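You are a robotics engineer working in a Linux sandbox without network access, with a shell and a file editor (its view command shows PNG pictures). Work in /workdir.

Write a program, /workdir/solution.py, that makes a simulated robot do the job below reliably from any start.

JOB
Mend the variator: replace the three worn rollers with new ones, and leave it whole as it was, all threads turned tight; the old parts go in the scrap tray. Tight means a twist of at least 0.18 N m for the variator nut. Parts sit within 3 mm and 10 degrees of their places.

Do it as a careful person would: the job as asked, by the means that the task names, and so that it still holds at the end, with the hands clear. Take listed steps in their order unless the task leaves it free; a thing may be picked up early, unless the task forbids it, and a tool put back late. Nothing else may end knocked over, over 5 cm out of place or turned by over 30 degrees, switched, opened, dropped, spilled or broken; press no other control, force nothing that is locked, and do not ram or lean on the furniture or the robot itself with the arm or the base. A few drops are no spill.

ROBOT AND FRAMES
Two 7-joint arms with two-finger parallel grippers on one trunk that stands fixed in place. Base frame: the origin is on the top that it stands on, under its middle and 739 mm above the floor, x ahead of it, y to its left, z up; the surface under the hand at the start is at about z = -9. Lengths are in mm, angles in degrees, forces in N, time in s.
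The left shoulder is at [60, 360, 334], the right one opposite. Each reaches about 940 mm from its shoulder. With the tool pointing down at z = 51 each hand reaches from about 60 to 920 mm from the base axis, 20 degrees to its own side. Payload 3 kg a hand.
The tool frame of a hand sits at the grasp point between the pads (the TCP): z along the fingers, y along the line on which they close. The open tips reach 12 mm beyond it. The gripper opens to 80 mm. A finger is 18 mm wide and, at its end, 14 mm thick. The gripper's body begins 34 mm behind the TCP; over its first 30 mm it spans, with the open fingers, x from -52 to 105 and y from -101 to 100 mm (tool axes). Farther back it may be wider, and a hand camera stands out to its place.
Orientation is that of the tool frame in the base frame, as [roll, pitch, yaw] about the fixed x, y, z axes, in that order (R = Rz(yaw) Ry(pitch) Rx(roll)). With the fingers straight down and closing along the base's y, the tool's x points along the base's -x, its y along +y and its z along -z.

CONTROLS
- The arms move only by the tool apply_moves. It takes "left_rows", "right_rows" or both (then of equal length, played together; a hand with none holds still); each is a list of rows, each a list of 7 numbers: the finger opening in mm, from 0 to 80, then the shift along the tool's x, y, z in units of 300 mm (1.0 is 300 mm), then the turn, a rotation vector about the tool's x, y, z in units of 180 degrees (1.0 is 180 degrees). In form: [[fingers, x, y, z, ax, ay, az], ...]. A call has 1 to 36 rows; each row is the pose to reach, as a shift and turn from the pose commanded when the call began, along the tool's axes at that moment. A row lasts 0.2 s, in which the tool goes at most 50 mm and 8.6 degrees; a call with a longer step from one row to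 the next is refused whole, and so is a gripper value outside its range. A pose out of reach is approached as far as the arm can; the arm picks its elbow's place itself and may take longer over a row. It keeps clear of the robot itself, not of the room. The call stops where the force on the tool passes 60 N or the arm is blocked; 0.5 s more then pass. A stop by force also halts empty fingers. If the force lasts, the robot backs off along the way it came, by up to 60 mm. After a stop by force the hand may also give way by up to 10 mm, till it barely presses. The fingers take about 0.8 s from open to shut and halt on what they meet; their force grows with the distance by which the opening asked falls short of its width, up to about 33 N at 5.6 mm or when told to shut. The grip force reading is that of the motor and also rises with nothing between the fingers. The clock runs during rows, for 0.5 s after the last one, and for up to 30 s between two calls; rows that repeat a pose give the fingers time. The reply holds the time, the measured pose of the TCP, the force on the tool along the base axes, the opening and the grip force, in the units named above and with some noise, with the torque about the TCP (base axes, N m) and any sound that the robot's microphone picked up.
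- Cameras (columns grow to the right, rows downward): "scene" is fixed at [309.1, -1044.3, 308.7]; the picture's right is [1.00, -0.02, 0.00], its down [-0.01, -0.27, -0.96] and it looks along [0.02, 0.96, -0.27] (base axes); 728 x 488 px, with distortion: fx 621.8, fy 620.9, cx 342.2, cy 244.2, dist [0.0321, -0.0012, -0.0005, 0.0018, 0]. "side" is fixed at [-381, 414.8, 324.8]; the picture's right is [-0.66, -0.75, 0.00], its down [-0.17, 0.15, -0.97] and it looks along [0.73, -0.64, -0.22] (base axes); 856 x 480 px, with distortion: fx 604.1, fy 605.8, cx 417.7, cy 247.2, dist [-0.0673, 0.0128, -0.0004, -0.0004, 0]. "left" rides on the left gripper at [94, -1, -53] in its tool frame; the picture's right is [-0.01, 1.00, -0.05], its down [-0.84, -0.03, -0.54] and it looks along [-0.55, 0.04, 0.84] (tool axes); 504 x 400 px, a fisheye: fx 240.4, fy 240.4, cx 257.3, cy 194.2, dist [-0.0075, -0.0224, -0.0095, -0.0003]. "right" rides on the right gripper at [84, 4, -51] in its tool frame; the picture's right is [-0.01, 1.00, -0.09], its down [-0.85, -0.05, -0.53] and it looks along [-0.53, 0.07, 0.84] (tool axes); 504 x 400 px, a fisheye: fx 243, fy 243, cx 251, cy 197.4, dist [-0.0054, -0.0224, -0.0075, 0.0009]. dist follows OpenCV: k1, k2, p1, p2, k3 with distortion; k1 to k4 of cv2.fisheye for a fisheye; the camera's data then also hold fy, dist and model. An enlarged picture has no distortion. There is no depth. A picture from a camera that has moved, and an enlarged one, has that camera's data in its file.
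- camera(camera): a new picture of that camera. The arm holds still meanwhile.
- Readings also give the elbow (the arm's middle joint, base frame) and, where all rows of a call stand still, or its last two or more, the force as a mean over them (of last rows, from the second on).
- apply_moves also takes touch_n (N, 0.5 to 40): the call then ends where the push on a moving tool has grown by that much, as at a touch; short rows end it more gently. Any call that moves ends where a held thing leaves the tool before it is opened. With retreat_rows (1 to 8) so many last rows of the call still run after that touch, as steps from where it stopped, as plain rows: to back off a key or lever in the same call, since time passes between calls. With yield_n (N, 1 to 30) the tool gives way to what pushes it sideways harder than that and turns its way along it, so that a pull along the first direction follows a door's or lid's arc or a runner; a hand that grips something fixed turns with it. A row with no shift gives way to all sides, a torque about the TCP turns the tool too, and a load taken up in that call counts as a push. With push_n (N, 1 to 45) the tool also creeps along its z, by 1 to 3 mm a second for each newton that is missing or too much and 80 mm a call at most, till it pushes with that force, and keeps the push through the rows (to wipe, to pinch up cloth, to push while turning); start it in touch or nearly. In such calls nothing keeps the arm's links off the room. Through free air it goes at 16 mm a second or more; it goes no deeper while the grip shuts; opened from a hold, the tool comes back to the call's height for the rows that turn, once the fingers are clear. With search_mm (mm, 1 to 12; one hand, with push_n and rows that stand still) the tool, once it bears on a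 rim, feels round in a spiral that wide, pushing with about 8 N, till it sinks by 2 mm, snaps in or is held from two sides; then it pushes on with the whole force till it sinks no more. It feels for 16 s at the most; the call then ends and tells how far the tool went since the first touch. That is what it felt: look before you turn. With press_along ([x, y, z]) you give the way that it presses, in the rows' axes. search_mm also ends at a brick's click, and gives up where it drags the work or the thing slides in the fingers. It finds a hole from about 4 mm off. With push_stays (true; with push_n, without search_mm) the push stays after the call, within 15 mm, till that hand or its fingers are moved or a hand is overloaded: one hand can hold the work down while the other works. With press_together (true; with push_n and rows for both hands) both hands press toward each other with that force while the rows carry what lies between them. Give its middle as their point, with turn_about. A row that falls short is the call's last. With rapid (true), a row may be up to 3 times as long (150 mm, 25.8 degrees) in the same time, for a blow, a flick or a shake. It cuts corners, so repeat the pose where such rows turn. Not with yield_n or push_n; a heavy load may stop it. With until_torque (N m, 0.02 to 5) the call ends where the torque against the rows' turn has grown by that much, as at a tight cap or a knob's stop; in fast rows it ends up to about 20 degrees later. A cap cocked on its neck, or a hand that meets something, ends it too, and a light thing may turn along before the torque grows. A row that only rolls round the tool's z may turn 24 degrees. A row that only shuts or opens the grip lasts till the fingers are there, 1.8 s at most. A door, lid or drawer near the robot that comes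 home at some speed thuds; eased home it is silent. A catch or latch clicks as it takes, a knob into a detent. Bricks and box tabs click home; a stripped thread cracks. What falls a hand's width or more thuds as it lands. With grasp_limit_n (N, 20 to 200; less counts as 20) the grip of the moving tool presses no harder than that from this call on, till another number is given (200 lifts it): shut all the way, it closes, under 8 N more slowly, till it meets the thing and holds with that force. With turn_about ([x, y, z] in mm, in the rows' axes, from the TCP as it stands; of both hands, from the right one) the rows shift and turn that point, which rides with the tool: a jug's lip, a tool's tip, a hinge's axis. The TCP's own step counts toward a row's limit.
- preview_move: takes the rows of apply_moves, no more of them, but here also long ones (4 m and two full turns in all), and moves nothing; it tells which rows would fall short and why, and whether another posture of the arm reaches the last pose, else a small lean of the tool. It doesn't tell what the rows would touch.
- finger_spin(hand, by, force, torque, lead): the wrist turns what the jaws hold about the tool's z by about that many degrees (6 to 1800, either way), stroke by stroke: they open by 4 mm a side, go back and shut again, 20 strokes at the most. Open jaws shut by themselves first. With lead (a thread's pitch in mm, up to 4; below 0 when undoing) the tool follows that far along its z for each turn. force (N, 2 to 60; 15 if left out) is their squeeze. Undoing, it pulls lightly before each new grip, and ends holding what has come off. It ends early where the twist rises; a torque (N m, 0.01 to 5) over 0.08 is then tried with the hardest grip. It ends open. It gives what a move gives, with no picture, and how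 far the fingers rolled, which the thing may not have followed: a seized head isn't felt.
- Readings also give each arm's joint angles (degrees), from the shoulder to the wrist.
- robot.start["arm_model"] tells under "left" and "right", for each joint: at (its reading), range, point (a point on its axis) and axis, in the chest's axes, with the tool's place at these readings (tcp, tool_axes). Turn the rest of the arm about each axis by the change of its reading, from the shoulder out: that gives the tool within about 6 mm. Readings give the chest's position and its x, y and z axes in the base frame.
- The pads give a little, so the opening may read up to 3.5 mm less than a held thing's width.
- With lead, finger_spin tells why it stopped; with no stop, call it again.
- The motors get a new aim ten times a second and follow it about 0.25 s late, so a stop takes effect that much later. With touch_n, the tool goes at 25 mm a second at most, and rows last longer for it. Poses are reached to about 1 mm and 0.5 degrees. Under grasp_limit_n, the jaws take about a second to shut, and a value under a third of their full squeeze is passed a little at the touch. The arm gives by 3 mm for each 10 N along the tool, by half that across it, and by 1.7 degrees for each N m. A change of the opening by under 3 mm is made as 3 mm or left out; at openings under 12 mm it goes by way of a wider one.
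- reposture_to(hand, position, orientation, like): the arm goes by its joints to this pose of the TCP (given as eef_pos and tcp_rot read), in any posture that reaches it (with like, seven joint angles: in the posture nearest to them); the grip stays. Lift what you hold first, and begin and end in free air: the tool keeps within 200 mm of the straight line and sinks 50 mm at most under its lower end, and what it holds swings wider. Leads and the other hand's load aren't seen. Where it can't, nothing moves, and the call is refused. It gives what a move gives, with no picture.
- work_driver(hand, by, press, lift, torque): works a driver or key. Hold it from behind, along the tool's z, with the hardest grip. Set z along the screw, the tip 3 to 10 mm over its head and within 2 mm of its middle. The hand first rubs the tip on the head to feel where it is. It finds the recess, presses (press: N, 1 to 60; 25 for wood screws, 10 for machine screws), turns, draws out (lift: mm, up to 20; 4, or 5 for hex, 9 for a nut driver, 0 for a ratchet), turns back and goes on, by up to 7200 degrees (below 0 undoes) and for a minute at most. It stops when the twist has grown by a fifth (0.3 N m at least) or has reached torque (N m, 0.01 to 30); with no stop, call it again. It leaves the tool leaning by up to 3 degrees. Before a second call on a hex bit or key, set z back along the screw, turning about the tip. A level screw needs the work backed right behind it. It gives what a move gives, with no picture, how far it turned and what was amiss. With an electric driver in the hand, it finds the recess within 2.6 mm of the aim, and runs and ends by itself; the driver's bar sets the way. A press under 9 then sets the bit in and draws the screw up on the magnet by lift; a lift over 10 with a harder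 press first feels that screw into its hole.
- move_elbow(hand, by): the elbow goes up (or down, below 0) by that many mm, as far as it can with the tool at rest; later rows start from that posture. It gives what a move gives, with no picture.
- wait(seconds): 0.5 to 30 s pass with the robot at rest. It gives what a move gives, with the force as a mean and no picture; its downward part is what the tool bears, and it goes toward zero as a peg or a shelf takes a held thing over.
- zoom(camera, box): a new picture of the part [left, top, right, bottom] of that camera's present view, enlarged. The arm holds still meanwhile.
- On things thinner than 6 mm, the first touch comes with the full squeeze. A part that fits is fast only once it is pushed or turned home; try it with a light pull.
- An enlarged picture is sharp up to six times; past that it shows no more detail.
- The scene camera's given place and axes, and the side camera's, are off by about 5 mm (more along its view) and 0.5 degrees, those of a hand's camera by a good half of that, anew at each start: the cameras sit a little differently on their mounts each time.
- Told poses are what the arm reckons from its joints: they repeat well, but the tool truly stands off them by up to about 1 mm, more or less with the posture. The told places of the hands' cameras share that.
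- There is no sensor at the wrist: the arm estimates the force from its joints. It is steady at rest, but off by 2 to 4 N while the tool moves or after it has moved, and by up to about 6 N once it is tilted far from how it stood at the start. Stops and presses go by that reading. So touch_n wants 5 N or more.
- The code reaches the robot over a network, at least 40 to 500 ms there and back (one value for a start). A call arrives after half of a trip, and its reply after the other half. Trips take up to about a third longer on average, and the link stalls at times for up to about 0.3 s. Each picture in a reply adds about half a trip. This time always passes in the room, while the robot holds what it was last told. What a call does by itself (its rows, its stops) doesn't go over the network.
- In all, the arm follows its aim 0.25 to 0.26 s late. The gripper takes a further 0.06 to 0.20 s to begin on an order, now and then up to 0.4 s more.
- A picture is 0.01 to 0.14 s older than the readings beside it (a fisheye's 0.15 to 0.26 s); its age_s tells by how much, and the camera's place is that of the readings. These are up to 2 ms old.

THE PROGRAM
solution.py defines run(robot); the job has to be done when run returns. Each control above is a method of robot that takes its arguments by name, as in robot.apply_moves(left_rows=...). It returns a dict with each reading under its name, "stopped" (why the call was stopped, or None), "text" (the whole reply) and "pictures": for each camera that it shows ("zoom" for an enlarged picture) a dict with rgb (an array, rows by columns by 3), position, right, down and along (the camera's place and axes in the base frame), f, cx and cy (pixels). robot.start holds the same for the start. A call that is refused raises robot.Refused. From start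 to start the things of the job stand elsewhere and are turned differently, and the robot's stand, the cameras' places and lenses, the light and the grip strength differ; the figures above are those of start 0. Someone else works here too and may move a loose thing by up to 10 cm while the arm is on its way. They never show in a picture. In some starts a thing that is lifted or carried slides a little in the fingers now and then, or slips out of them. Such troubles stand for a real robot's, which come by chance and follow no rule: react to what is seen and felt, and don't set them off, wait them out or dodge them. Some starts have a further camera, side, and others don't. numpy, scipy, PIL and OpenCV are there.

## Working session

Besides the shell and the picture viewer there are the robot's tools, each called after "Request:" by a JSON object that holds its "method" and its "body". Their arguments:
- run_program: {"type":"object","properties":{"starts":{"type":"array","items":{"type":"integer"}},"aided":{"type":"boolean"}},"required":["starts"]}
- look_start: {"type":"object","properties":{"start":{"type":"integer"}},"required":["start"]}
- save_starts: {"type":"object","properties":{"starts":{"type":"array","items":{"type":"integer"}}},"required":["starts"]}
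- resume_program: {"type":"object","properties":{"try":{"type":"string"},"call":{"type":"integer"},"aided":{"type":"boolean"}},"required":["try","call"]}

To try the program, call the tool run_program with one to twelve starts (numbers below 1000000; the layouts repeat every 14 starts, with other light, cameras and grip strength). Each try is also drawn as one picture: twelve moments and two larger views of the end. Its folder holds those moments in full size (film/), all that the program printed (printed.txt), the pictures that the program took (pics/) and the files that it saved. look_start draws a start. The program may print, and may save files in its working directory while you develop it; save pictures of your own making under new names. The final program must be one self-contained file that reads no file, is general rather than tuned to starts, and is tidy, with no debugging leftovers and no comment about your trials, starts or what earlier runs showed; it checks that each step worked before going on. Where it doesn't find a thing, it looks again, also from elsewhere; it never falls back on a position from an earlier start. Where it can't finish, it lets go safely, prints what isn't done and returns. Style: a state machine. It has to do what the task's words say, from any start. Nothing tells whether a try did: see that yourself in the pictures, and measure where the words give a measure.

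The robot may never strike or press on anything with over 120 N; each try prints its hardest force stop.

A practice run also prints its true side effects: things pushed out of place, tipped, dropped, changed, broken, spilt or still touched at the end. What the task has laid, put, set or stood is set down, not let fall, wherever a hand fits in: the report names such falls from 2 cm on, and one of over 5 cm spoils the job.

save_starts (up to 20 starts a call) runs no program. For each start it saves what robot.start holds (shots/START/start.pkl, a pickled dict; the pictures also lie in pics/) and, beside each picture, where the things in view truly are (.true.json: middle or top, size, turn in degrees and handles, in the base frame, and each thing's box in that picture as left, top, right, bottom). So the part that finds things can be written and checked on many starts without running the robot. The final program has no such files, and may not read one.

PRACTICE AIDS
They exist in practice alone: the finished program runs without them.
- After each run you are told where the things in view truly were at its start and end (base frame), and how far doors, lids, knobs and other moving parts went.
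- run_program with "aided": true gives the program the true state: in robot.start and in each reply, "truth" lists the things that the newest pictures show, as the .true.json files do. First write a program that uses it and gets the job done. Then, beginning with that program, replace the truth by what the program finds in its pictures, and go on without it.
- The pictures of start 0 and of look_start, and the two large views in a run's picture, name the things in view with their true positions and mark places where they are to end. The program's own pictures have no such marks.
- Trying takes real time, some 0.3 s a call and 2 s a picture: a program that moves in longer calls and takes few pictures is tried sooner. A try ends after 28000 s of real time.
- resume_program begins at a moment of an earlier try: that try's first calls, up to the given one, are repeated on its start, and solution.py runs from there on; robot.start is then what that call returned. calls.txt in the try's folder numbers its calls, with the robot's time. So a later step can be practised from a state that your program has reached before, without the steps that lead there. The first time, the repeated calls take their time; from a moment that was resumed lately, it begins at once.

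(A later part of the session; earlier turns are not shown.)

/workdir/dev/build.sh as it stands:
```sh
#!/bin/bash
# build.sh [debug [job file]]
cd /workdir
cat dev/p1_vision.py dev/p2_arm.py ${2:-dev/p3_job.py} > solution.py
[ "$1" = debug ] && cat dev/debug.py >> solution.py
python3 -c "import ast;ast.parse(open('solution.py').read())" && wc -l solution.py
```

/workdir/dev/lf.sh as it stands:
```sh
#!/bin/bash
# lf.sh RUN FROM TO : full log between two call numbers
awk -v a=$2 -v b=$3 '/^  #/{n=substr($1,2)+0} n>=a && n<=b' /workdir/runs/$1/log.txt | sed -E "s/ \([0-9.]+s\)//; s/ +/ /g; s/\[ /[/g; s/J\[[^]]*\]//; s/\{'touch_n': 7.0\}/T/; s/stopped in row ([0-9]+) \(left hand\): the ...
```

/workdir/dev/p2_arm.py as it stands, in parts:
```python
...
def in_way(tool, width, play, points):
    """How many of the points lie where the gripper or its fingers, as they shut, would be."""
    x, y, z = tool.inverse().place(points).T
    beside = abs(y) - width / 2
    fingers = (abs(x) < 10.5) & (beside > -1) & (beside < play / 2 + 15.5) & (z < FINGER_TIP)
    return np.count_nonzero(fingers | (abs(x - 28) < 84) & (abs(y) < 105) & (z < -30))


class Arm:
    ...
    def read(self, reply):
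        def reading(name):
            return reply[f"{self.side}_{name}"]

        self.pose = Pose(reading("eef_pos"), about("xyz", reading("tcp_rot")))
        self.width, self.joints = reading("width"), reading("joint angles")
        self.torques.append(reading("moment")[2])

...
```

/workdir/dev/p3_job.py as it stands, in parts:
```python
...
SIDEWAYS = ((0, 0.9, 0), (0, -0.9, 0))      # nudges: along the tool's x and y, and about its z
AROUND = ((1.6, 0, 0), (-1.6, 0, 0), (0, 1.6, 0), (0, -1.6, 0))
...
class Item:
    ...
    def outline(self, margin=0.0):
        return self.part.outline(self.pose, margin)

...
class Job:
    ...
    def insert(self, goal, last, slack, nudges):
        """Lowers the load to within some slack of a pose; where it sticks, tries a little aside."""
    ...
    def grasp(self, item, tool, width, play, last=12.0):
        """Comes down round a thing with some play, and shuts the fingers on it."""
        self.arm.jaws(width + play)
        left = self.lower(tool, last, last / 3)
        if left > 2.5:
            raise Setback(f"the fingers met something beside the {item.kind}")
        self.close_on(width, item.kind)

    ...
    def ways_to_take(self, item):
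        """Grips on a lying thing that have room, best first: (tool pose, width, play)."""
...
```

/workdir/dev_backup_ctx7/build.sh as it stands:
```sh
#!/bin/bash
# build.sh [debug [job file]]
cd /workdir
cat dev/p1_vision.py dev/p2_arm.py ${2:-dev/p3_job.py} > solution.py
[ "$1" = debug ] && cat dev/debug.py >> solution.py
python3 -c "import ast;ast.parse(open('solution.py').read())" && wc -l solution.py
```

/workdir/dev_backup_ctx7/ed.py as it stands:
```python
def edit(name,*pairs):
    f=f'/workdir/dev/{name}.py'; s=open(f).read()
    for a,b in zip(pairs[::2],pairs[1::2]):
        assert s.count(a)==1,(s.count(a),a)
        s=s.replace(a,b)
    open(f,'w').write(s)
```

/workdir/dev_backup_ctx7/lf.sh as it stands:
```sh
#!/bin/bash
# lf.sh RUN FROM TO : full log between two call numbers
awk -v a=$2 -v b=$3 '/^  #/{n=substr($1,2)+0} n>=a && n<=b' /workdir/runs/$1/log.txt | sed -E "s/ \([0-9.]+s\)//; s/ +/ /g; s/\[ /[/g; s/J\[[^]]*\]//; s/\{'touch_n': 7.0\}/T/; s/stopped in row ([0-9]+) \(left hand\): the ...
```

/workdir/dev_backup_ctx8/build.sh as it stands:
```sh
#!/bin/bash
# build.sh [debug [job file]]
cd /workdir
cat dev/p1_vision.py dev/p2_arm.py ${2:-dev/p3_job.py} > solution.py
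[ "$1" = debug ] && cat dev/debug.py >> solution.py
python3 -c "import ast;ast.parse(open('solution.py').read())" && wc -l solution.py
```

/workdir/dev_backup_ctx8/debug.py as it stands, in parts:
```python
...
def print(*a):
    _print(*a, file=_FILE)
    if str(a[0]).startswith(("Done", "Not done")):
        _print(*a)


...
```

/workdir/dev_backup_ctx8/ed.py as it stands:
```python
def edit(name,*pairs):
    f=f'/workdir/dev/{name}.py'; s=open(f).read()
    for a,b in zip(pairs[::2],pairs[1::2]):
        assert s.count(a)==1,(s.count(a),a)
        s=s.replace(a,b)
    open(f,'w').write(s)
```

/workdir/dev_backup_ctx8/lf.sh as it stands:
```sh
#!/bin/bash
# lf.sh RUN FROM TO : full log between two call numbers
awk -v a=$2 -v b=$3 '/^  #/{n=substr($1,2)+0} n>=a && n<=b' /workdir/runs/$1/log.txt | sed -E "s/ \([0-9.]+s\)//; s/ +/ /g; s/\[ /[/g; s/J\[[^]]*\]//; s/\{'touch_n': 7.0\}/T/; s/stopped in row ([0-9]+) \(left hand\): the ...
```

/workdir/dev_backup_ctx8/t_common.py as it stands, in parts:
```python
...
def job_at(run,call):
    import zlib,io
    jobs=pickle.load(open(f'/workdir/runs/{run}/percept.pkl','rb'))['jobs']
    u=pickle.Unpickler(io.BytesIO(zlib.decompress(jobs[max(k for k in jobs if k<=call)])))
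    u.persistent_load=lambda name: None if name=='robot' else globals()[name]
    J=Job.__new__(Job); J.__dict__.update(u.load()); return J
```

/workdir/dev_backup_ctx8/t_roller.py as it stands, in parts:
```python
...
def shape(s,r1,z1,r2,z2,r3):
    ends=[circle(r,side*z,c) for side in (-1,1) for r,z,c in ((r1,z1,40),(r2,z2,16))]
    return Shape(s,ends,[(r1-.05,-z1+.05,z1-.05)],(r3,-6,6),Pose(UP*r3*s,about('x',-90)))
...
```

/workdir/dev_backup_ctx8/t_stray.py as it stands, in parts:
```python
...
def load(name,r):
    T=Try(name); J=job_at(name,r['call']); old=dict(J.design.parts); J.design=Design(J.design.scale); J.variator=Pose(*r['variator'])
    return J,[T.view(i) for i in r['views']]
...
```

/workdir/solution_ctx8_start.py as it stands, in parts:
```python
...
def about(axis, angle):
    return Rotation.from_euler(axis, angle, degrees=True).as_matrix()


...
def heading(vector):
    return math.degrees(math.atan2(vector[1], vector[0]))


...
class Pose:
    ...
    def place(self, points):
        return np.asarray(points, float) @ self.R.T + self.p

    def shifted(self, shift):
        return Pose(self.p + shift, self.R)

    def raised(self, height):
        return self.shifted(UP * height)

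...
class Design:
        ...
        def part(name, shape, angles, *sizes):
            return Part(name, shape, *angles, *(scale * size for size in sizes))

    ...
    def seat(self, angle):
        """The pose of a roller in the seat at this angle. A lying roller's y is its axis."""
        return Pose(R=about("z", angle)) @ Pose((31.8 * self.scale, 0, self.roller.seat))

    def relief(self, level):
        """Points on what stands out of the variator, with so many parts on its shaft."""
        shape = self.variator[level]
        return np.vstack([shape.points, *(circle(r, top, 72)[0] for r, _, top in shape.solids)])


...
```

```bash
cd /workdir && dev/lf.sh 032_start135 332 343 170; grep -E "^  #(343|346|348|351|359) " runs/032_start135/log.txt | cut -c60-260; python3 - <<'E'
import pickle
d=pickle.load(open('/workdir/runs/032_start135/percept.pkl','rb'))
for i in (51,53):
  print([t['centre'] for t in d['views'][i]['truth'] if 'pulley' in t['name']])
E
```

```text
 #333 a19 [238.4 -97.6 160.1] y-131.7 l0.3 w26.5 F[1.6 -1.8 -0.6] Mz-0.18  
 #334 v51 m67 variator<visit_shaft 0.77 at [258.2 -76. -5.9] off [0. -0.6 0.3] yaw -42.0 tilt 0.1
 #335 v52 m68 load<line_up 0.73 at [238.7 -97.5 141.4] off [0.6 -0. 0.2] yaw -41.8 tilt 0.4
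 #336 a5 [257.9 -76.6 117.1] y-132.3 l-0.2 w26.5 F[0.8 -1. -0.8] Mz0.11  
 #337 a2 [258. -75.3 114.5] y-131.8 l-0.2 w26.5 F[1. -0.9 -1.6] Mz-0.04  T 
 #338 a3 [258.2 -76.4 110.8] y-131.8 l-0.2 w26.5 F[0.2 -0.8 -1.3] Mz0.05  T 
 #339 a3 [257.7 -75.7 106.8] y-131.8 l-0.2 w26.5 F[0.4 -1.1 -0.6] Mz-0.04  T 
 #340 a3 [257.7 -76.3 103.4] y-132.1 l0.1 w26.5 F[0.6 -0.6 -0.8] Mz0.02  T 
 #341 a3 [257.6 -76.1 100.3] y-132.1 l0.1 w26.5 F[0.5 -0.8 -0.8] Mz0.04  T 
 #342 a2 [257.9 -75.4 99.3] y-131.6 l-0.4 w26.5 F[-0.1 -0.9 -1.1] Mz-0.07  
 #343 a3 [258. -76.4 97.6] y-131.9 l-0.1 w26.5 F[0. -0.6 -1.6] Mz0.21  T STOP3
6.5 F[ 0.  -0.6 -1.6] Mz0.21 J[31, 17, 32, 141, -20, 26, -52] {'touch_n': 7.0} stopped in row 3 (left hand): the force on the tool changed by as much as w 
6.5 F[-2.  -3.6 -3. ] Mz0.03 J[31, 17, 32, 141, -20, 26, -52] {'touch_n': 7.0} stopped in row 4 (left hand): the force on the tool changed by as much as w 
6.5 F[ 0.7 -0.4 -2.2] Mz-0.06 J[31, 17, 32, 141, -20, 27, -52] {'touch_n': 7.0} stopped in row 3 (left hand): the force on the tool changed by as much as w 
6.5 F[ 0.1 -0.4  0.2] Mz0.05 J[31, 17, 32, 141, -20, 27, -52] {'touch_n': 7.0} stopped in row 3 (left hand): the force on the tool changed by as much as w 
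.5 F[ 0.9 -3.4 -2.2] Mz-0.17 J[32, 19, 30, 141, -23, 25, -50] {'touch_n': 7.0} stopped in row 4 (left hand): the force on the tool changed by as much as w 
[[258.0, -75.0, 39.0]]
[[256.0, -74.0, 39.0]]
```

```bash
cd /workdir && python3 - <<'E'
import sys; sys.path.insert(0,'dev')
from ed import edit
edit('p3_job',
'for x, y, turn in ((0, 0, 0), *nudges):','for x, y, turn in ((0, 0, 0), (0, 0, 0), *nudges):',
'height - part.seat - 12, 2.8, AROUND)','height - part.seat - 12, 2.8, 2 * SIDEWAYS)')
E
cat > /tmp/t.py <<'E'
import sys; sys.path.insert(0,'/workdir/dev')
from t_common import *
J=job_at('031_start118',462); it=[i for i in J.lying if i.kind=='washer'][0]
out=heading(it.pose.p-J.variator.p)
for nm,around in dict(var=J.variator.place(J.design.relief(J.level)),board=J.bench.board.place(J.design.board_edges.points),nut=J.lying[0].outline()).items():
  print(nm,[int(in_way(it.part.grasp(it.pose,out+t,38).shifted(about('z',out+t)@(2.5,0,0)),it.part.width,8,around)) for t in range(-30,1,5)])
print([i.kind for i in J.lying],[i.middle for i in J.lying])
for y,a in ((J.variator@J.design.seat(0)@J.design.roller.shape.lie).p,0),: print(y)
E
python3 /tmp/t.py; grep -n "rated = " -A3 dev/p3_job.py;  grep -n "asides = " -A3 dev/p3_job.py
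```

```text
var [4, 1, 0, 0, 1, 4, 4]
board [1, 2, 2, 4, 4, 5, 4]
nut [0, 0, 0, 0, 0, 0, 0]
['nut', 'washer'] [array([190.39,  28.48,  -4.02]), array([287.86,   3.51,  -5.97])]
[ 245.44 -110.22   36.95]
549:        rated = [(100 + abs(turn) + 200 * rank, part.grasp(item.pose, usual + turn, lean), part.width, 8)
550-                 for rank, lean in enumerate((*leans, 0, 25, 38)) for turn in range(-180, 180, 5)]
551-        if part is design.roller:
552-            yaw = nearest_turn(item.pose.yaw, outward, 180)
573:            asides = (0, 2.5) if abs(leaning(tool)) > 5 else (0, -5, 5)
574-            for rise, aside in itertools.product((0, part.spare / 2, part.spare), asides):
575-                grip = tool.shifted(about("z", facing(tool)) @ (aside, 0, rise))
576-                if not any(in_way(grip.raised(z), width, play, around) for z in (0, 12, 24)):
```

```bash
cd /workdir && python3 - <<'E'
import sys; sys.path.insert(0,'dev')
from ed import edit
edit('p3_job',
'''    def ways_to_take(self, item):
        """Grips on a lying thing that have room, best first: (tool pose, width, play)."""''',
'''    def ways_to_take(self, item, grazes=0):
        """Grips on a lying thing that have room, or nearly, best first: (tool pose, width, play)."""''',
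'if not any(in_way(grip.raised(z), width, play, around) for z in (0, 12, 24)):',
'if all(in_way(grip.raised(z), width, play, around) <= grazes for z in (0, 12, 24)):',
'''        first = item.misses % max(len(ways), 1)
''','''        if not ways:
            return self.ways_to_take(item, grazes + 3) if grazes < 9 else []
        first = item.misses % len(ways)
''')
E
cat > /tmp/t.py <<'E'
import sys; sys.path.insert(0,'/workdir/dev')
from t_common import *
J=job_at('031_start118',462); it=[i for i in J.lying if i.kind=='washer'][0]
t=time.time(); print(len(J.ways_to_take(it)),time.time()-t)
E
python3 /tmp/t.py; dev/lf.sh 032_start134 592 600 150; dev/lf.sh 032_start134 630 652 150;
```

```text
1 0.1678001880645752
 #592 a2 [359.4 -177.5 91.7] y-7.7 l-0.3 w16.9 F[-3.1 5.1 27.2] Mz0.04  
 #593 a2 [359.5 -177.4 91.1] y-13.9 l-0.2 w17.1 F[0. 4.8 23.8] Mz0.0  
 #594 a2 [359.5 -177.4 90.9] y-20.0 l-0.5 w17.1 F[-1.2 3.7 23.3] Mz0.18  
 #595 a2 [359.5 -177.3 90.7] y-25.9 l-0.6 w17.1 F[0.6 3. 20.9] Mz0.09  
 #596 a2 [359.5 -177.3 90.6] y-31.6 l-0.7 w17.1 F[1.8 2.6 20.8] Mz0.05  
 #597 a2 [359.4 -177.5 90.2] y-38.1 l-0.5 w17.1 F[-0.1 4.7 21.3] Mz0.2  
 #598 a2 [359.4 -177.5 90. ] y-43.8 l-0.7 w17.1 F[0.4 4.3 22.6] Mz0.22  
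 #599 a2 [359.4 -177.5 89.9] y-50.0 l-0.8 w17.1 F[0.2 4.4 23.9] Mz0.06  
 #600 a2 [359.5 -177.5 89.7] y-56.1 l-0.7 w17.1 F[-0.3 2.2 20.5] Mz-0.11  
 #630 a2 [359.5 -177.8 88.9] y124.1 l0.5 w17.1 F[1.4 1.7 22.4] Mz0.15  
 #631 a2 [359.5 -177.8 88.9] y118.0 l0.4 w17.1 F[1.2 1.3 21.7] Mz0.23  
 #632 a4 [357.5 -174.1 89.1] y117.5 l0.1 w17.1 F[1.3 -0.3 -3. ] Mz0.14  
 #633 a2 [358. -174.7 91.7] y117.6 l0.1 w26.0 F[0.9 0.3 -1.1] Mz0.03  
 #635 a6 [358.2 -174.6 134.3] y117.6 l0.1 w26.0 F[0.9 -1.5 -1.3] Mz0.06  
 #636 v96 m110 variator<visit_shaft 0.76 at [357.9 -174.2 -0.4] off [0. 0.4 0.7] yaw -58.8 tilt 0.1
 #637 v97 m111 on_shaft<top_part 0.79 at [357.7 -174.2 77.3] off [0. -0.3 -5.4] yaw -32.5 tilt 0.0
 on shaft nut 0.33
TIGHTEN: the nut is not tight yet
RECOVER
 #638 a2 [358.2 -174.6 134.3] y117.6 l0.1 w26.0 F[0.9 -1.6 -1.3] Mz0.07  
 #639 a2 [358.2 -174.6 134.3] y117.6 l0.1 w26.0 F[0.7 -1.6 -1.3] Mz0.06  
TIGHTEN
 #640 a4 [357.2 -160.1 190.2] y117.6 l0.1 w26.0 F[0.9 -1.3 -1.3] Mz0.05  
 #641 l repos0 [357.6 -160.4 189.8] y14.0 l0.0 w26.0 F[1. -0.6 -0.8] Mz-0.05  
 #643 a4 [357.6 -173.4 134.2] y14.4 l0.1 w26.0 F[0.7 -0.7 0.1] Mz0.0  
 #644 v98 m112 variator<visit_shaft 0.76 at [357.3 -174.2 -0.9] off [-0.4 -0.3 0.2] yaw -59.0 tilt 0.2
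 #645 v99 m113 on_shaft<top_part 0.84 at [357.9 -174.3 76.6] off [0.5 -0.1 -6.1] yaw -32.6 tilt 0.0
 on shaft nut 0.47
 #646 a2 [357.6 -173.3 134.2] y14.4 l0.1 w26.0 F[0.6 -0.6 0. ] Mz0.0  
 #647 a4 [357.6 -174.3 102.3] y-2.7 l0.1 w26.0 F[0. 0.8 1.2] Mz0.21  
 #648 a3 [357.6 -174.2 99.4] y-2.6 l-0.1 w26.0 F[0.3 -1.1 1.1] Mz0.2  T 
 #649 a4 [357.7 -174.2 93.6] y-2.6 l-0.1 w26.0 F[1.1 -0.3 -0.7] Mz0.26  T 
 #650 a2 [356.7 -173.7 91.4] y-2.6 l0.1 w26.0 F[0.5 -0.6 1.1] Mz0.29  T 
 #651 a2 [356.7 -173.8 91.5] y-2.6 l0.1 w16.7 F[0.7 -1. 0.9] Mz0.27  
 #652 a4 [358.3 -176.6 91.3] y-3.1 l-0.2 w16.7 F[-2.9 4.9 26.7] Mz0.2  
```

```bash
cd /workdir && cat > dev/spring.py <<'E'
import sys,re,glob
for d in sorted(sum([glob.glob(f'/workdir/runs/{r}*') for r in sys.argv[1:]],[])):
    s=open(d+'/log.txt').read()
    if '\nTIGHTEN\n' not in s: continue
    s=re.split(r'\n[A-Z_]+\n',s.split('\nTIGHTEN\n')[-1])[0]
    var=[float(x) for x in re.findall(r'sight_variator.* yaw (\S+)',s)]; nut=[float(x) for x in re.findall(r'sight_on_shaft.* yaw (\S+)',s)]
    g=[(float(y),float(w),float(m)) for y,w,m in re.findall(r' y(\S+) l\S+ w(\S+) F.*? Mz(\S+)',s) if float(w)<20]
    w=lambda a:(a+30)%60-30
    print(d[-12:],f"base turned {var[-1]-var[0]:.1f}  nut behind hand at start {w(nut[0]+30-g[0][0]):.1f} at end {w(nut[-1]+30-g[-1][0]):.1f}  Mz {[x[2] for x in g[-7:]]}")
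E
python3 dev/spring.py 032
```

```text
032_start125 base turned -2.5  nut behind hand at start 0.0 at end 1.6  Mz [0.06, 0.17, 0.25, 0.4, 0.45, 0.56, 0.1]
032_start126 base turned -0.5  nut behind hand at start 0.0 at end 0.7  Mz [-0.04, 0.07, 0.2, 0.26, 0.26, 0.46, 0.05]
032_start127 base turned -0.2  nut behind hand at start -0.3 at end 4.5  Mz [0.34, 0.43, 0.53, 0.44, 0.55, 0.49, 0.49]
032_start128 base turned 0.0  nut behind hand at start -0.1 at end 1.2  Mz [-0.01, 0.01, -0.01, 0.23, 0.48, 0.5, 0.3]
032_start129 base turned -1.6  nut behind hand at start -0.1 at end 0.6  Mz [0.11, 0.08, 0.17, 0.29, 0.48, 0.59, 0.17]
032_start130 base turned -0.3  nut behind hand at start -0.4 at end 1.9  Mz [0.14, 0.25, 0.28, 0.48, 0.51, 0.68, 0.63]
032_start131 base turned -1.7  nut behind hand at start -0.4 at end 1.8  Mz [0.1, 0.18, 0.26, 0.44, 0.41, 0.7, 0.07]
032_start134 base turned -11.9  nut behind hand at start 0.0 at end 1.9  Mz [0.31, 0.34, 0.41, 0.62, 0.49, 0.61, 0.26]
032_start135 base turned 0.0  nut behind hand at start 0.2 at end 3.0  Mz [0.1, 0.36, 0.41, 0.5, 0.94, 0.76]
032_start136 base turned -1.1  nut behind hand at start 0.1 at end 0.9  Mz [-0.01, 0.08, 0.24, 0.36, 0.27, 0.52, 0.06]
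```

```bash
cd /workdir && dev/build.sh debug && python3 -c "import ast;ast.parse(open('solution.py').read())"
```

```text
2006 solution.py
```

Request:
{"method": "run_program", "body": {"starts": [133,137,138,139,140,141,142,143,144,145,146,147], "aided": true}}

```text
start 133: the program ran to its end; ended at 1086 s after 601 calls; force stops 0; side effects: none; picture: runs/035_start133/film.png
truly, at the start (base frame, mm): variator pulley middle [217.0, -245.0, 40.0], turned -72.0 degrees; cream roller middle [200.0, 210.0, 13.0], turned -175.0 degrees; cream roller middle [210.0, 148.0, 13.0], turned 177.0 degrees; cream roller middle [208.0, 117.0, 13.0], turned -174.0 degrees; cream roller middle [196.0, -268.0, 38.0], turned -132.0 degrees; ramp plate middle [217.0, -245.0, 52.0], turned -72.0 degrees; starter gear middle [217.0, -245.0, 65.0], turned -72.0 degrees; thick washer middle [217.0, -245.0, 71.0], turned -72.0 degrees; variator nut middle [217.0, -245.0, 78.0], turned -72.0 degrees; worn roller middle [226.0, -274.0, 38.0], turned -72.0 degrees; scrap tray top [404.0, -445.0, -1.0], turned -87.0 degrees; variator leaflet middle [606.0, -99.0, 136.0], turned -85.0 degrees; scrap tray middle [404.0, -445.0, 13.0], turned -87.0 degrees; black rag middle [510.0, 200.0, 12.0], its own corners [[558.0, 250.0, 7.0], [515.0, 232.0, -4.0], [544.0, 213.0, 19.0], [558.0, 200.0, -4.0]], 23% lying open; blue roller board middle [286.0, 143.0, 4.0], turned -85.0 degrees; red towel middle [666.0, -436.0, 15.0], its own corners [[679.0, -435.0, -4.0], [553.0, -401.0, -2.0], [645.0, -510.0, -1.0], [737.0, -435.0, -4.0]], 20% lying open
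truly, at the end (base frame, mm): variator pulley middle [222.0, -248.0, 40.0], turned -71.0 degrees; cream roller middle [232.0, -277.0, 38.0], turned 109.0 degrees; cream roller middle [252.0, -253.0, 38.0], turned -11.0 degrees; cream roller middle [192.0, -241.0, 38.0], turned -11.0 degrees; cream roller middle [213.0, -218.0, 38.0], turned 108.0 degrees; cream roller middle [243.0, -224.0, 38.0], turned -131.0 degrees; cream roller middle [202.0, -270.0, 38.0], turned -131.0 degrees; ramp plate middle [222.0, -248.0, 52.0], turned -72.0 degrees; starter gear middle [222.0, -248.0, 65.0], turned -72.0 degrees; thick washer middle [222.0, -248.0, 71.0], turned -76.0 degrees; variator nut middle [222.0, -248.0, 78.0], turned -29.0 degrees; worn roller middle [383.0, -408.0, 9.0], turned 113.0 degrees; worn roller middle [420.0, -403.0, 9.0], turned 113.0 degrees; worn roller middle [395.0, -440.0, 9.0], turned 113.0 degrees; scrap tray top [404.0, -445.0, -1.0], turned -87.0 degrees; variator leaflet middle [606.0, -99.0, 136.0], turned -85.0 degrees
Done: the variator is mended.

start 137: the program ran to its end; ended at 1524 s after 855 calls; force stops 0; side effects: none; picture: runs/035_start137/film.png
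truly, at the start (base frame, mm): variator pulley middle [160.0, -135.0, 40.0], turned -87.0 degrees; cream roller middle [212.0, 229.0, 13.0], turned -175.0 degrees; cream roller middle [216.0, 182.0, 13.0], turned -175.0 degrees; cream roller middle [201.0, 138.0, 13.0], turned -170.0 degrees; ramp plate middle [160.0, -135.0, 53.0], turned -87.0 degrees; starter gear middle [160.0, -135.0, 65.0], turned -87.0 degrees; thick washer middle [160.0, -135.0, 72.0], turned -87.0 degrees; variator nut middle [160.0, -135.0, 81.0], turned 43.0 degrees; scrap tray top [355.0, -344.0, -1.0], turned -91.0 degrees; variator leaflet middle [589.0, -73.0, 132.0], turned -88.0 degrees; scrap tray middle [355.0, -344.0, 12.0], turned -91.0 degrees; black rag middle [543.0, 209.0, 12.0], its own corners [[595.0, 254.0, 7.0], [550.0, 240.0, -5.0], [577.0, 218.0, 19.0], [591.0, 204.0, -5.0]], 23% lying open; red towel middle [639.0, -439.0, 15.0], its own corners [[652.0, -439.0, -4.0], [530.0, -393.0, -2.0], [611.0, -510.0, -1.0], [710.0, -444.0, -4.0]], 20% lying open; blue roller board middle [298.0, 162.0, 4.0], turned -85.0 degrees
truly, at the end (base frame, mm): variator pulley middle [260.0, -75.0, 40.0], turned -86.0 degrees; cream roller middle [234.0, -92.0, 38.0], turned 35.0 degrees; cream roller middle [257.0, -44.0, 38.0], turned -86.0 degrees; cream roller middle [287.0, -89.0, 38.0], turned 154.0 degrees; ramp plate middle [260.0, -75.0, 53.0], turned -86.0 degrees; starter gear middle [306.0, -242.0, -1.0], turned 122.0 degrees; thick washer middle [324.0, 102.0, 6.0], turned -56.0 degrees; variator nut middle [247.0, 80.0, 8.0], turned -40.0 degrees; worn roller middle [355.0, -346.0, 8.0], turned 113.0 degrees; worn roller middle [344.0, -328.0, 8.0], turned 112.0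 degrees; worn roller middle [361.0, -370.0, 8.0], turned 113.0 degrees; scrap tray top [359.0, -346.0, -1.0], turned -91.0 degrees; scrap tray middle [359.0, -346.0, 12.0], turned -91.0 degrees; variator leaflet middle [589.0, -73.0, 132.0], turned -88.0 degrees; blue roller board middle [298.0, 162.0, 4.0], turned -85.0 degrees
Not done: not back on the shaft: gear, washer, nut; the nut is not tightened.

start 138: the program ran to its end; ended at 830 s after 566 calls; force stops 0; side effects: none; picture: runs/035_start138/film.png
truly, at the start (base frame, mm): variator pulley middle [280.0, -88.0, 42.0], turned -117.0 degrees; cream roller middle [296.0, -114.0, 41.0], turned -57.0 degrees; cream roller middle [240.0, 260.0, 16.0], turned 166.0 degrees; cream roller middle [229.0, 215.0, 16.0], turned -10.0 degrees; cream roller middle [251.0, 305.0, 16.0], turned 166.0 degrees; ramp plate middle [280.0, -88.0, 55.0], turned -117.0 degrees; starter gear middle [280.0, -88.0, 67.0], turned -117.0 degrees; thick washer middle [280.0, -88.0, 74.0], turned -117.0 degrees; variator nut middle [280.0, -88.0, 83.0], turned 170.0 degrees; scrap tray top [324.0, -326.0, 2.0], turned -64.0 degrees; red towel middle [568.0, -367.0, 18.0], its own corners [[581.0, -369.0, -1.0], [465.0, -310.0, 1.0], [533.0, -436.0, 2.0], [638.0, -381.0, -1.0]], 20% lying open; variator leaflet middle [603.0, -18.0, 122.0], turned -94.0 degrees; black rag middle [544.0, 287.0, 15.0], its own corners [[600.0, 326.0, 10.0], [554.0, 317.0, -1.0], [579.0, 293.0, 22.0], [590.0, 277.0, -1.0]], 23% lying open; scrap tray middle [324.0, -326.0, 15.0], turned -64.0 degrees; blue roller board middle [310.0, 214.0, 7.0], turned -104.0 degrees
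truly, at the end (base frame, mm): variator pulley middle [280.0, -89.0, 42.0], turned -117.0 degrees; cream roller middle [266.0, -116.0, 41.0], turned -117.0 degrees; cream roller middle [296.0, -114.0, 41.0], turned -57.0 degrees; cream roller middle [294.0, -62.0, 41.0], turned -117.0 degrees; cream roller middle [310.0, -88.0, 41.0], turned 3.0 degrees; cream roller middle [263.0, -63.0, 41.0], turned 123.0 degrees; cream roller middle [249.0, -90.0, 41.0], turned 3.0 degrees; ramp plate middle [280.0, -89.0, 55.0], turned -118.0 degrees; starter gear middle [279.0, -89.0, 67.0], turned -118.0 degrees; thick washer middle [279.0, -89.0, 74.0], turned -117.0 degrees; variator nut middle [280.0, -89.0, 80.0], turned -4.0 degrees; worn roller middle [329.0, -355.0, 11.0], turned 111.0 degrees; worn roller middle [325.0, -326.0, 11.0], turned 111.0 degrees; worn roller middle [315.0, -310.0, 11.0], turned 111.0 degrees; scrap tray top [324.0, -327.0, 2.0], turned -64.0 degrees; scrap tray middle [324.0, -327.0, 15.0], turned -64.0 degrees
Done: the variator is mended.

start 139: the program ran to its end; ended at 811 s after 556 calls; force stops 0; side effects: none; picture: runs/035_start139/film.png
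truly, at the start (base frame, mm): variator pulley middle [368.0, -235.0, 42.0], turned -79.0 degrees; cream roller middle [212.0, 188.0, 15.0], turned -154.0 degrees; cream roller middle [243.0, 132.0, 15.0], turned -161.0 degrees; cream roller middle [213.0, 221.0, 15.0], turned -161.0 degrees; ramp plate middle [368.0, -235.0, 55.0], turned -79.0 degrees; starter gear middle [368.0, -235.0, 67.0], turned -79.0 degrees; thick washer middle [368.0, -235.0, 74.0], turned -79.0 degrees; variator nut middle [368.0, -235.0, 82.0], turned -123.0 degrees; scrap tray top [405.0, -405.0, 1.0], turned -87.0 degrees; variator leaflet middle [639.0, -66.0, 123.0], turned -74.0 degrees; scrap tray middle [405.0, -405.0, 14.0], turned -87.0 degrees; black rag middle [492.0, 210.0, 14.0], its own corners [[541.0, 259.0, 10.0], [497.0, 241.0, -2.0], [526.0, 222.0, 21.0], [540.0, 209.0, -2.0]], 23% lying open; red towel middle [645.0, -427.0, 18.0], its own corners [[658.0, -426.0, -2.0], [532.0, -391.0, 1.0], [624.0, -501.0, 1.0], [716.0, -427.0, -2.0]], 20% lying open; blue roller board middle [312.0, 175.0, 7.0], turned -71.0 degrees
truly, at the end (base frame, mm): variator pulley middle [373.0, -235.0, 42.0], turned -78.0 degrees; cream roller middle [380.0, -266.0, 40.0], turned -78.0 degrees; cream roller middle [403.0, -245.0, 41.0], turned -18.0 degrees; cream roller middle [344.0, -226.0, 41.0], turned -18.0 degrees; cream roller middle [367.0, -205.0, 40.0], turned 102.0 degrees; cream roller middle [396.0, -215.0, 40.0], turned -138.0 degrees; cream roller middle [350.0, -256.0, 40.0], turned 42.0 degrees; ramp plate middle [373.0, -235.0, 55.0], turned -79.0 degrees; starter gear middle [373.0, -235.0, 67.0], turned -79.0 degrees; thick washer middle [373.0, -235.0,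 74.0], turned -81.0 degrees; variator nut middle [373.0, -235.0, 80.0], turned -119.0 degrees; worn roller middle [407.0, -407.0, 11.0], turned 114.0 degrees; worn roller middle [392.0, -392.0, 11.0], turned 114.0 degrees; worn roller middle [424.0, -376.0, 11.0], turned 114.0 degrees; scrap tray top [405.0, -406.0, 1.0], turned -87.0 degrees; variator leaflet middle [639.0, -66.0, 123.0], turned -74.0 degrees
Done: the variator is mended.

start 140: the program ran to its end; ended at 937 s after 566 calls; force stops 0; side effects: none; picture: runs/035_start140/film.png
truly, at the start (base frame, mm): variator pulley middle [221.0, -129.0, 37.0], turned -48.0 degrees; cream roller middle [243.0, 121.0, 9.0], turned -177.0 degrees; cream roller middle [227.0, 211.0, 9.0], turned -3.0 degrees; cream roller middle [228.0, 159.0, 9.0], turned -160.0 degrees; ramp plate middle [221.0, -129.0, 50.0], turned -48.0 degrees; starter gear middle [221.0, -129.0, 63.0], turned -48.0 degrees; thick washer middle [221.0, -129.0, 69.0], turned -48.0 degrees; variator nut middle [221.0, -129.0, 76.0], turned -48.0 degrees; scrap tray top [370.0, -458.0, -6.0], turned -103.0 degrees; red towel middle [646.0, -456.0, 11.0], its own corners [[659.0, -456.0, -8.0], [536.0, -414.0, -6.0], [621.0, -529.0, -5.0], [717.0, -460.0, -9.0]], 20% lying open; variator leaflet middle [610.0, -95.0, 118.0], turned -78.0 degrees; scrap tray middle [370.0, -458.0, 7.0], turned -103.0 degrees; black rag middle [530.0, 188.0, 8.0], its own corners [[580.0, 234.0, 3.0], [536.0, 219.0, -9.0], [564.0, 198.0, 15.0], [577.0, 185.0, -9.0]], 23% lying open; blue roller board middle [329.0, 138.0, 0.0], turned -76.0 degrees
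truly, at the end (base frame, mm): variator pulley middle [228.0, -123.0, 37.0], turned -47.0 degrees; cream roller middle [250.0, -147.0, 35.0], turned -47.0 degrees; cream roller middle [259.0, -116.0, 35.0], turned -167.0 degrees; cream roller middle [238.0, -93.0, 35.0], turned 73.0 degrees; cream roller middle [219.0, -154.0, 35.0], turned -107.0 degrees; cream roller middle [197.0, -131.0, 35.0], turned -167.0 degrees; cream roller middle [206.0, -101.0, 35.0], turned -47.0 degrees; ramp plate middle [228.0, -123.0, 50.0], turned -48.0 degrees; starter gear middle [228.0, -123.0, 63.0], turned -69.0 degrees; thick washer middle [228.0, -123.0, 69.0], turned -111.0 degrees; variator nut middle [228.0, -123.0, 76.0], turned 78.0 degrees; worn roller middle [362.0, -438.0, 4.0], turned 111.0 degrees; worn roller middle [404.0, -437.0, 4.0], turned 111.0 degrees; worn roller middle [357.0, -419.0, 4.0], turned 111.0 degrees; scrap tray top [370.0, -460.0, -6.0], turned -103.0 degrees; variator leaflet middle [610.0, -95.0, 118.0], turned -78.0 degrees
Done: the variator is mended.

start 141: the program ran to its end; ended at 857 s after 585 calls; force stops 0; side effects: none; picture: runs/035_start141/film.png
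truly, at the start (base frame, mm): variator pulley middle [376.0, -170.0, 39.0], turned -26.0 degrees; cream roller middle [191.0, 128.0, 11.0], turned -161.0 degrees; cream roller middle [196.0, 174.0, 11.0], turned -170.0 degrees; cream roller middle [208.0, 76.0, 11.0], turned -162.0 degrees; cream roller middle [378.0, -201.0, 37.0], turned -86.0 degrees; ramp plate middle [376.0, -170.0, 51.0], turned -26.0 degrees; starter gear middle [376.0, -170.0, 64.0], turned -26.0 degrees; thick washer middle [376.0, -170.0, 70.0], turned -26.0 degrees; variator nut middle [376.0, -170.0, 77.0], turned -26.0 degrees; worn roller middle [350.0, -187.0, 37.0], turned -146.0 degrees; scrap tray top [379.0, -419.0, -2.0], turned -98.0 degrees; variator leaflet middle [591.0, -102.0, 136.0], turned -80.0 degrees; scrap tray middle [379.0, -419.0, 12.0], turned -98.0 degrees; red towel middle [636.0, -443.0, 14.0], its own corners [[649.0, -442.0, -5.0], [524.0, -407.0, -3.0], [615.0, -517.0, -2.0], [708.0, -443.0, -5.0]], 20% lying open; black rag middle [485.0, 193.0, 11.0], its own corners [[533.0, 243.0, 6.0], [490.0, 225.0, -6.0], [519.0, 206.0, 18.0], [533.0, 193.0, -6.0]], 23% lying open
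truly, at the end (base frame, mm): variator pulley middle [376.0, -170.0, 39.0], turned -27.0 degrees; cream roller middle [404.0, -184.0, 37.0], turned -27.0 degrees; cream roller middle [348.0, -157.0, 37.0], turned -27.0 degrees; cream roller middle [374.0, -140.0, 37.0], turned 93.0 degrees; cream roller middle [350.0, -187.0, 37.0], turned 34.0 degrees; cream roller middle [402.0, -153.0, 37.0], turned -147.0 degrees; cream roller middle [378.0, -202.0, 37.0], turned -87.0 degrees; ramp plate middle [376.0, -170.0, 51.0], turned -27.0 degrees; starter gear middle [376.0, -170.0, 64.0], turned -27.0 degrees; thick washer middle [376.0, -170.0, 70.0], turned -32.0 degrees; variator nut middle [376.0, -170.0, 77.0], turned -32.0 degrees; worn roller middle [401.0, -388.0, 8.0], turned 112.0 degrees; worn roller middle [368.0, -403.0, 8.0], turned 112.0 degrees; worn roller middle [359.0, -378.0, 8.0], turned 111.0 degrees; scrap tray top [379.0, -420.0, -2.0], turned -98.0 degrees; variator leaflet middle [591.0, -102.0, 136.0], turned -80.0 degrees
Done: the variator is mended.

start 142: the program ran to its end; ended at 1007 s after 599 calls; force stops 0; side effects: none; picture: runs/035_start142/film.png
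truly, at the start (base frame, mm): variator pulley middle [303.0, -273.0, 37.0], turned -140.0 degrees; cream roller middle [247.0, 66.0, 10.0], turned -173.0 degrees; cream roller middle [249.0, 37.0, 10.0], turned -163.0 degrees; cream roller middle [242.0, 112.0, 10.0], turned -173.0 degrees; ramp plate middle [303.0, -273.0, 50.0], turned -140.0 degrees; starter gear middle [303.0, -273.0, 62.0], turned -140.0 degrees; thick washer middle [303.0, -273.0, 69.0], turned -140.0 degrees; variator nut middle [303.0, -273.0, 75.0], turned -140.0 degrees; scrap tray top [380.0, -498.0, -4.0], turned -93.0 degrees; variator leaflet middle [586.0, -222.0, 134.0], turned -86.0 degrees; scrap tray middle [380.0, -498.0, 9.0], turned -93.0 degrees; black rag middle [564.0, 69.0, 10.0], its own corners [[620.0, 109.0, 5.0], [574.0, 100.0, -7.0], [599.0, 75.0, 17.0], [611.0, 60.0, -7.0]], 23% lying open; red towel middle [595.0, -585.0, 13.0], its own corners [[608.0, -586.0, -6.0], [491.0, -529.0, -4.0], [561.0, -654.0, -3.0], [665.0, -598.0, -7.0]], 20% lying open; blue roller board middle [330.0, 47.0, 2.0], turned -83.0 degrees
truly, at the end (base frame, mm): variator pulley middle [301.0, -270.0, 37.0], turned -140.0 degrees; cream roller middle [278.0, -290.0, 36.0], turned -140.0 degrees; cream roller middle [272.0, -259.0, 36.0], turned -20.0 degrees; cream roller middle [330.0, -280.0, 36.0], turned -20.0 degrees; cream roller middle [325.0, -250.0, 36.0], turned 40.0 degrees; cream roller middle [296.0, -240.0, 36.0], turned 100.0 degrees; cream roller middle [307.0, -301.0, 36.0], turned 100.0 degrees; ramp plate middle [301.0, -270.0, 50.0], turned -140.0 degrees; starter gear middle [302.0, -270.0, 62.0], turned -141.0 degrees; thick washer middle [301.0, -270.0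, 69.0], turned -142.0 degrees; variator nut middle [301.0, -270.0, 75.0], turned 75.0 degrees; worn roller middle [367.0, -481.0, 6.0], turned 110.0 degrees; worn roller middle [354.0, -454.0, 6.0], turned 110.0 degrees; worn roller middle [398.0, -467.0, 6.0], turned 110.0 degrees; scrap tray top [380.0, -500.0, -4.0], turned -92.0 degrees; blue roller board middle [330.0, 47.0, 2.0], turned -83.0 degrees
Done: the variator is mended.

start 143: the program ran to its end; ended at 896 s after 610 calls; force stops 0; side effects: none; picture: runs/035_start143/film.png
truly, at the start (base frame, mm): variator pulley middle [310.0, -182.0, 44.0], turned -120.0 degrees; cream roller middle [217.0, 185.0, 15.0], turned -162.0 degrees; cream roller middle [201.0, 215.0, 15.0], turned -177.0 degrees; cream roller middle [293.0, -154.0, 42.0], turned 120.0 degrees; cream roller middle [205.0, 116.0, 15.0], turned -177.0 degrees; ramp plate middle [310.0, -182.0, 57.0], turned -120.0 degrees; starter gear middle [310.0, -182.0, 70.0], turned -120.0 degrees; thick washer middle [310.0, -182.0, 77.0], turned -120.0 degrees; variator nut middle [310.0, -182.0, 84.0], turned -120.0 degrees; worn roller middle [326.0, -154.0, 42.0], turned 60.0 degrees; scrap tray top [384.0, -371.0, 1.0], turned -70.0 degrees; variator leaflet middle [592.0, -65.0, 131.0], turned -84.0 degrees; black rag middle [498.0, 202.0, 13.0], its own corners [[549.0, 249.0, 9.0], [504.0, 234.0, -3.0], [532.0, 213.0, 20.0], [546.0, 199.0, -3.0]], 23% lying open; scrap tray middle [384.0, -371.0, 15.0], turned -70.0 degrees; red towel middle [618.0, -441.0, 17.0], its own corners [[632.0, -441.0, -3.0], [508.0, -400.0, 0.0], [594.0, -514.0, 1.0], [690.0, -444.0, -3.0]], 20% lying open; blue roller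 board middle [288.0, 139.0, 6.0], turned -87.0 degrees
truly, at the end (base frame, mm): variator pulley middle [313.0, -183.0, 44.0], turned -120.0 degrees; cream roller middle [297.0, -212.0, 42.0], turned -120.0 degrees; cream roller middle [280.0, -183.0, 42.0], turned 0.0 degrees; cream roller middle [345.0, -183.0, 42.0], turned 0.0 degrees; cream roller middle [329.0, -155.0, 42.0], turned -120.0 degrees; cream roller middle [296.0, -155.0, 42.0], turned 120.0 degrees; cream roller middle [329.0, -211.0, 42.0], turned 120.0 degrees; ramp plate middle [313.0, -183.0, 57.0], turned -120.0 degrees; starter gear middle [313.0, -183.0, 70.0], turned -120.0 degrees; thick washer middle [312.0, -183.0, 77.0], turned -123.0 degrees; variator nut middle [313.0, -183.0, 84.0], turned -102.0 degrees; worn roller middle [373.0, -354.0, 11.0], turned 114.0 degrees; worn roller middle [382.0, -379.0, 11.0], turned 114.0 degrees; worn roller middle [404.0, -395.0, 11.0], turned 113.0 degrees; scrap tray top [384.0, -371.0, 1.0], turned -70.0 degrees; scrap tray middle [384.0, -371.0, 15.0], turned -70.0 degrees
Done: the variator is mended.

start 144: the program ran to its end; ended at 820 s after 586 calls; force stops 0; side effects: none; picture: runs/035_start144/film.png
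truly, at the start (base frame, mm): variator pulley middle [358.0, -187.0, 39.0], turned -60.0 degrees; cream roller middle [168.0, 120.0, 11.0], turned -170.0 degrees; cream roller middle [172.0, 155.0, 11.0], turned -170.0 degrees; cream roller middle [189.0, 59.0, 11.0], turned -170.0 degrees; ramp plate middle [358.0, -187.0, 52.0], turned -60.0 degrees; starter gear middle [358.0, -187.0, 64.0], turned -60.0 degrees; thick washer middle [358.0, -187.0, 71.0], turned -60.0 degrees; variator nut middle [358.0, -187.0, 81.0], turned -147.0 degrees; scrap tray top [390.0, -472.0, -4.0], turned -53.0 degrees; variator leaflet middle [586.0, -125.0, 130.0], turned -79.0 degrees; black rag middle [450.0, 172.0, 9.0], its own corners [[497.0, 223.0, 5.0], [453.0, 204.0, -7.0], [483.0, 185.0, 16.0], [498.0, 173.0, -7.0]], 23% lying open; scrap tray middle [390.0, -472.0, 10.0], turned -53.0 degrees; blue roller board middle [267.0, 93.0, 2.0], turned -80.0 degrees; red towel middle [621.0, -460.0, 13.0], its own corners [[634.0, -459.0, -7.0], [508.0, -428.0, -4.0], [603.0, -535.0, -4.0], [693.0, -457.0, -7.0]], 20% lying open
truly, at the end (base frame, mm): variator pulley middle [360.0, -187.0, 39.0], turned -60.0 degrees; cream roller middle [376.0, -215.0, 37.0], turned -60.0 degrees; cream roller middle [392.0, -187.0, 37.0], turned 0.0 degrees; cream roller middle [344.0, -160.0, 37.0], turned -60.0 degrees; cream roller middle [329.0, -187.0, 37.0], turned 0.0 degrees; cream roller middle [376.0, -159.0, 37.0], turned -120.0 degrees; cream roller middle [344.0, -215.0, 37.0], turned -119.0 degrees; ramp plate middle [360.0, -187.0, 52.0], turned -61.0 degrees; starter gear middle [360.0, -187.0, 64.0], turned -60.0 degrees; thick washer middle [360.0, -187.0, 71.0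], turned -60.0 degrees; variator nut middle [360.0, -187.0, 78.0], turned 95.0 degrees; worn roller middle [353.0, -459.0, 6.0], turned 112.0 degrees; worn roller middle [384.0, -434.0, 6.0], turned 112.0 degrees; worn roller middle [392.0, -461.0, 6.0], turned 111.0 degrees; scrap tray top [390.0, -472.0, -4.0], turned -53.0 degrees; variator leaflet middle [586.0, -125.0, 130.0], turned -79.0 degrees
Done: the variator is mended.

start 145: the program ran to its end; ended at 1067 s after 656 calls; force stops 0; side effects: none; picture: runs/035_start145/film.png
truly, at the start (base frame, mm): variator pulley middle [342.0, -175.0, 44.0], turned -77.0 degrees; cream roller middle [197.0, 239.0, 16.0], turned -171.0 degrees; cream roller middle [205.0, 190.0, 16.0], turned 5.0 degrees; cream roller middle [213.0, 142.0, 16.0], turned -173.0 degrees; ramp plate middle [342.0, -175.0, 58.0], turned -77.0 degrees; starter gear middle [342.0, -175.0, 71.0], turned -77.0 degrees; thick washer middle [342.0, -175.0, 78.0], turned -77.0 degrees; variator nut middle [342.0, -175.0, 85.0], turned -77.0 degrees; scrap tray top [441.0, -347.0, 1.0], turned -74.0 degrees; variator leaflet middle [631.0, -64.0, 139.0], turned -84.0 degrees; scrap tray middle [441.0, -347.0, 13.0], turned -74.0 degrees; red towel middle [666.0, -385.0, 17.0], its own corners [[679.0, -384.0, -2.0], [555.0, -345.0, 0.0], [642.0, -458.0, 1.0], [737.0, -387.0, -2.0]], 20% lying open; black rag middle [540.0, 257.0, 14.0], its own corners [[590.0, 305.0, 9.0], [546.0, 289.0, -3.0], [574.0, 269.0, 21.0], [588.0, 255.0, -3.0]], 23% lying open
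truly, at the end (base frame, mm): variator pulley middle [353.0, -171.0, 44.0], turned -77.0 degrees; cream roller middle [360.0, -203.0, 43.0], turned -77.0 degrees; cream roller middle [321.0, -162.0, 43.0], turned -17.0 degrees; cream roller middle [377.0, -149.0, 42.0], turned 43.0 degrees; cream roller middle [345.0, -139.0, 43.0], turned 103.0 degrees; cream roller middle [384.0, -181.0, 43.0], turned 163.0 degrees; cream roller middle [329.0, -194.0, 43.0], turned -137.0 degrees; ramp plate middle [353.0, -172.0, 58.0], turned -77.0 degrees; starter gear middle [352.0, -172.0, 71.0], turned -80.0 degrees; thick washer middle [352.0, -172.0, 78.0], turned -86.0 degrees; variator nut middle [353.0, -171.0, 85.0], turned 95.0 degrees; worn roller middle [441.0, -350.0, 11.0], turned 118.0 degrees; worn roller middle [434.0, -325.0, 11.0], turned 118.0 degrees; worn roller middle [456.0, -372.0, 11.0], turned 118.0 degrees; scrap tray top [442.0, -347.0, 1.0], turned -74.0 degrees; scrap tray middle [442.0, -347.0, 13.0], turned -74.0 degrees
Done: the variator is mended.

start 146: the program ran to its end; ended at 833 s after 577 calls; force stops 0; side effects: none; picture: runs/035_start146/film.png
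truly, at the start (base frame, mm): variator pulley middle [221.0, -147.0, 38.0], turned -124.0 degrees; cream roller middle [231.0, 233.0, 10.0], turned -160.0 degrees; cream roller middle [243.0, 273.0, 10.0], turned -177.0 degrees; cream roller middle [254.0, 162.0, 10.0], turned 176.0 degrees; ramp plate middle [221.0, -147.0, 51.0], turned -124.0 degrees; starter gear middle [221.0, -147.0, 64.0], turned -124.0 degrees; thick washer middle [221.0, -147.0, 70.0], turned -124.0 degrees; variator nut middle [221.0, -147.0, 80.0], turned 135.0 degrees; scrap tray top [386.0, -321.0, -5.0], turned -85.0 degrees; variator leaflet middle [616.0, -42.0, 128.0], turned -89.0 degrees; scrap tray middle [386.0, -321.0, 9.0], turned -85.0 degrees; red towel middle [607.0, -418.0, 12.0], its own corners [[620.0, -418.0, -8.0], [499.0, -371.0, -5.0], [579.0, -489.0, -4.0], [678.0, -425.0, -8.0]], 20% lying open; black rag middle [522.0, 231.0, 8.0], its own corners [[575.0, 275.0, 4.0], [529.0, 262.0, -8.0], [556.0, 240.0, 16.0], [569.0, 226.0, -8.0]], 23% lying open; blue roller board middle [334.0, 199.0, 1.0], turned -84.0 degrees
truly, at the end (base frame, mm): variator pulley middle [226.0, -146.0, 38.0], turned -123.0 degrees; cream roller middle [208.0, -173.0, 36.0], turned -123.0 degrees; cream roller middle [244.0, -119.0, 36.0], turned -123.0 degrees; cream roller middle [258.0, -149.0, 36.0], turned -3.0 degrees; cream roller middle [193.0, -145.0, 36.0], turned -3.0 degrees; cream roller middle [211.0, -118.0, 36.0], turned 117.0 degrees; cream roller middle [240.0, -175.0, 36.0], turned 117.0 degrees; ramp plate middle [226.0, -147.0, 51.0], turned -124.0 degrees; starter gear middle [226.0, -147.0, 64.0], turned -124.0 degrees; thick washer middle [226.0, -147.0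, 70.0], turned -126.0 degrees; variator nut middle [226.0, -146.0, 77.0], turned -88.0 degrees; worn roller middle [375.0, -306.0, 5.0], turned 116.0 degrees; worn roller middle [388.0, -327.0, 5.0], turned 116.0 degrees; worn roller middle [397.0, -347.0, 5.0], turned 116.0 degrees; scrap tray top [386.0, -323.0, -5.0], turned -85.0 degrees; scrap tray middle [386.0, -323.0, 9.0], turned -85.0 degrees
Done: the variator is mended.

start 147: the program ran to its end; ended at 997 s after 586 calls; force stops 0; side effects: none; picture: runs/035_start147/film.png
truly, at the start (base frame, mm): variator pulley middle [217.0, -245.0, 40.0], turned -72.0 degrees; cream roller middle [200.0, 210.0, 13.0], turned -175.0 degrees; cream roller middle [210.0, 148.0, 13.0], turned 177.0 degrees; cream roller middle [208.0, 117.0, 13.0], turned -174.0 degrees; cream roller middle [196.0, -268.0, 38.0], turned -132.0 degrees; ramp plate middle [217.0, -245.0, 52.0], turned -72.0 degrees; starter gear middle [217.0, -245.0, 65.0], turned -72.0 degrees; thick washer middle [217.0, -245.0, 71.0], turned -72.0 degrees; variator nut middle [217.0, -245.0, 78.0], turned -72.0 degrees; worn roller middle [226.0, -274.0, 38.0], turned -72.0 degrees; scrap tray top [404.0, -445.0, -1.0], turned -87.0 degrees; variator leaflet middle [606.0, -99.0, 136.0], turned -85.0 degrees; scrap tray middle [404.0, -445.0, 13.0], turned -87.0 degrees; black rag middle [510.0, 200.0, 12.0], its own corners [[558.0, 250.0, 7.0], [515.0, 232.0, -4.0], [544.0, 213.0, 19.0], [558.0, 200.0, -4.0]], 23% lying open; red towel middle [666.0, -436.0, 15.0], its own corners [[679.0, -435.0, -4.0], [553.0, -401.0, -2.0], [645.0, -510.0, -1.0], [737.0, -435.0, -4.0]], 20% lying open
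truly, at the end (base frame, mm): variator pulley middle [223.0, -242.0, 40.0], turned -72.0 degrees; cream roller middle [233.0, -271.0, 38.0], turned 108.0 degrees; cream roller middle [253.0, -249.0, 38.0], turned -12.0 degrees; cream roller middle [193.0, -236.0, 38.0], turned -12.0 degrees; cream roller middle [214.0, -213.0, 38.0], turned 108.0 degrees; cream roller middle [244.0, -219.0, 38.0], turned -132.0 degrees; cream roller middle [203.0, -266.0, 38.0], turned -132.0 degrees; ramp plate middle [223.0, -243.0, 52.0], turned -72.0 degrees; starter gear middle [223.0, -242.0, 65.0], turned -72.0 degrees; thick washer middle [223.0, -242.0, 71.0], turned -73.0 degrees; variator nut middle [223.0, -242.0, 78.0], turned -29.0 degrees; worn roller middle [382.0, -401.0, 9.0], turned 113.0 degrees; worn roller middle [423.0, -406.0, 9.0], turned 113.0 degrees; worn roller middle [386.0, -439.0, 9.0], turned 113.0 degrees; scrap tray top [405.0, -446.0, -1.0], turned -88.0 degrees; variator leaflet middle [606.0, -99.0, 136.0], turned -85.0 degrees
Done: the variator is mended.
```

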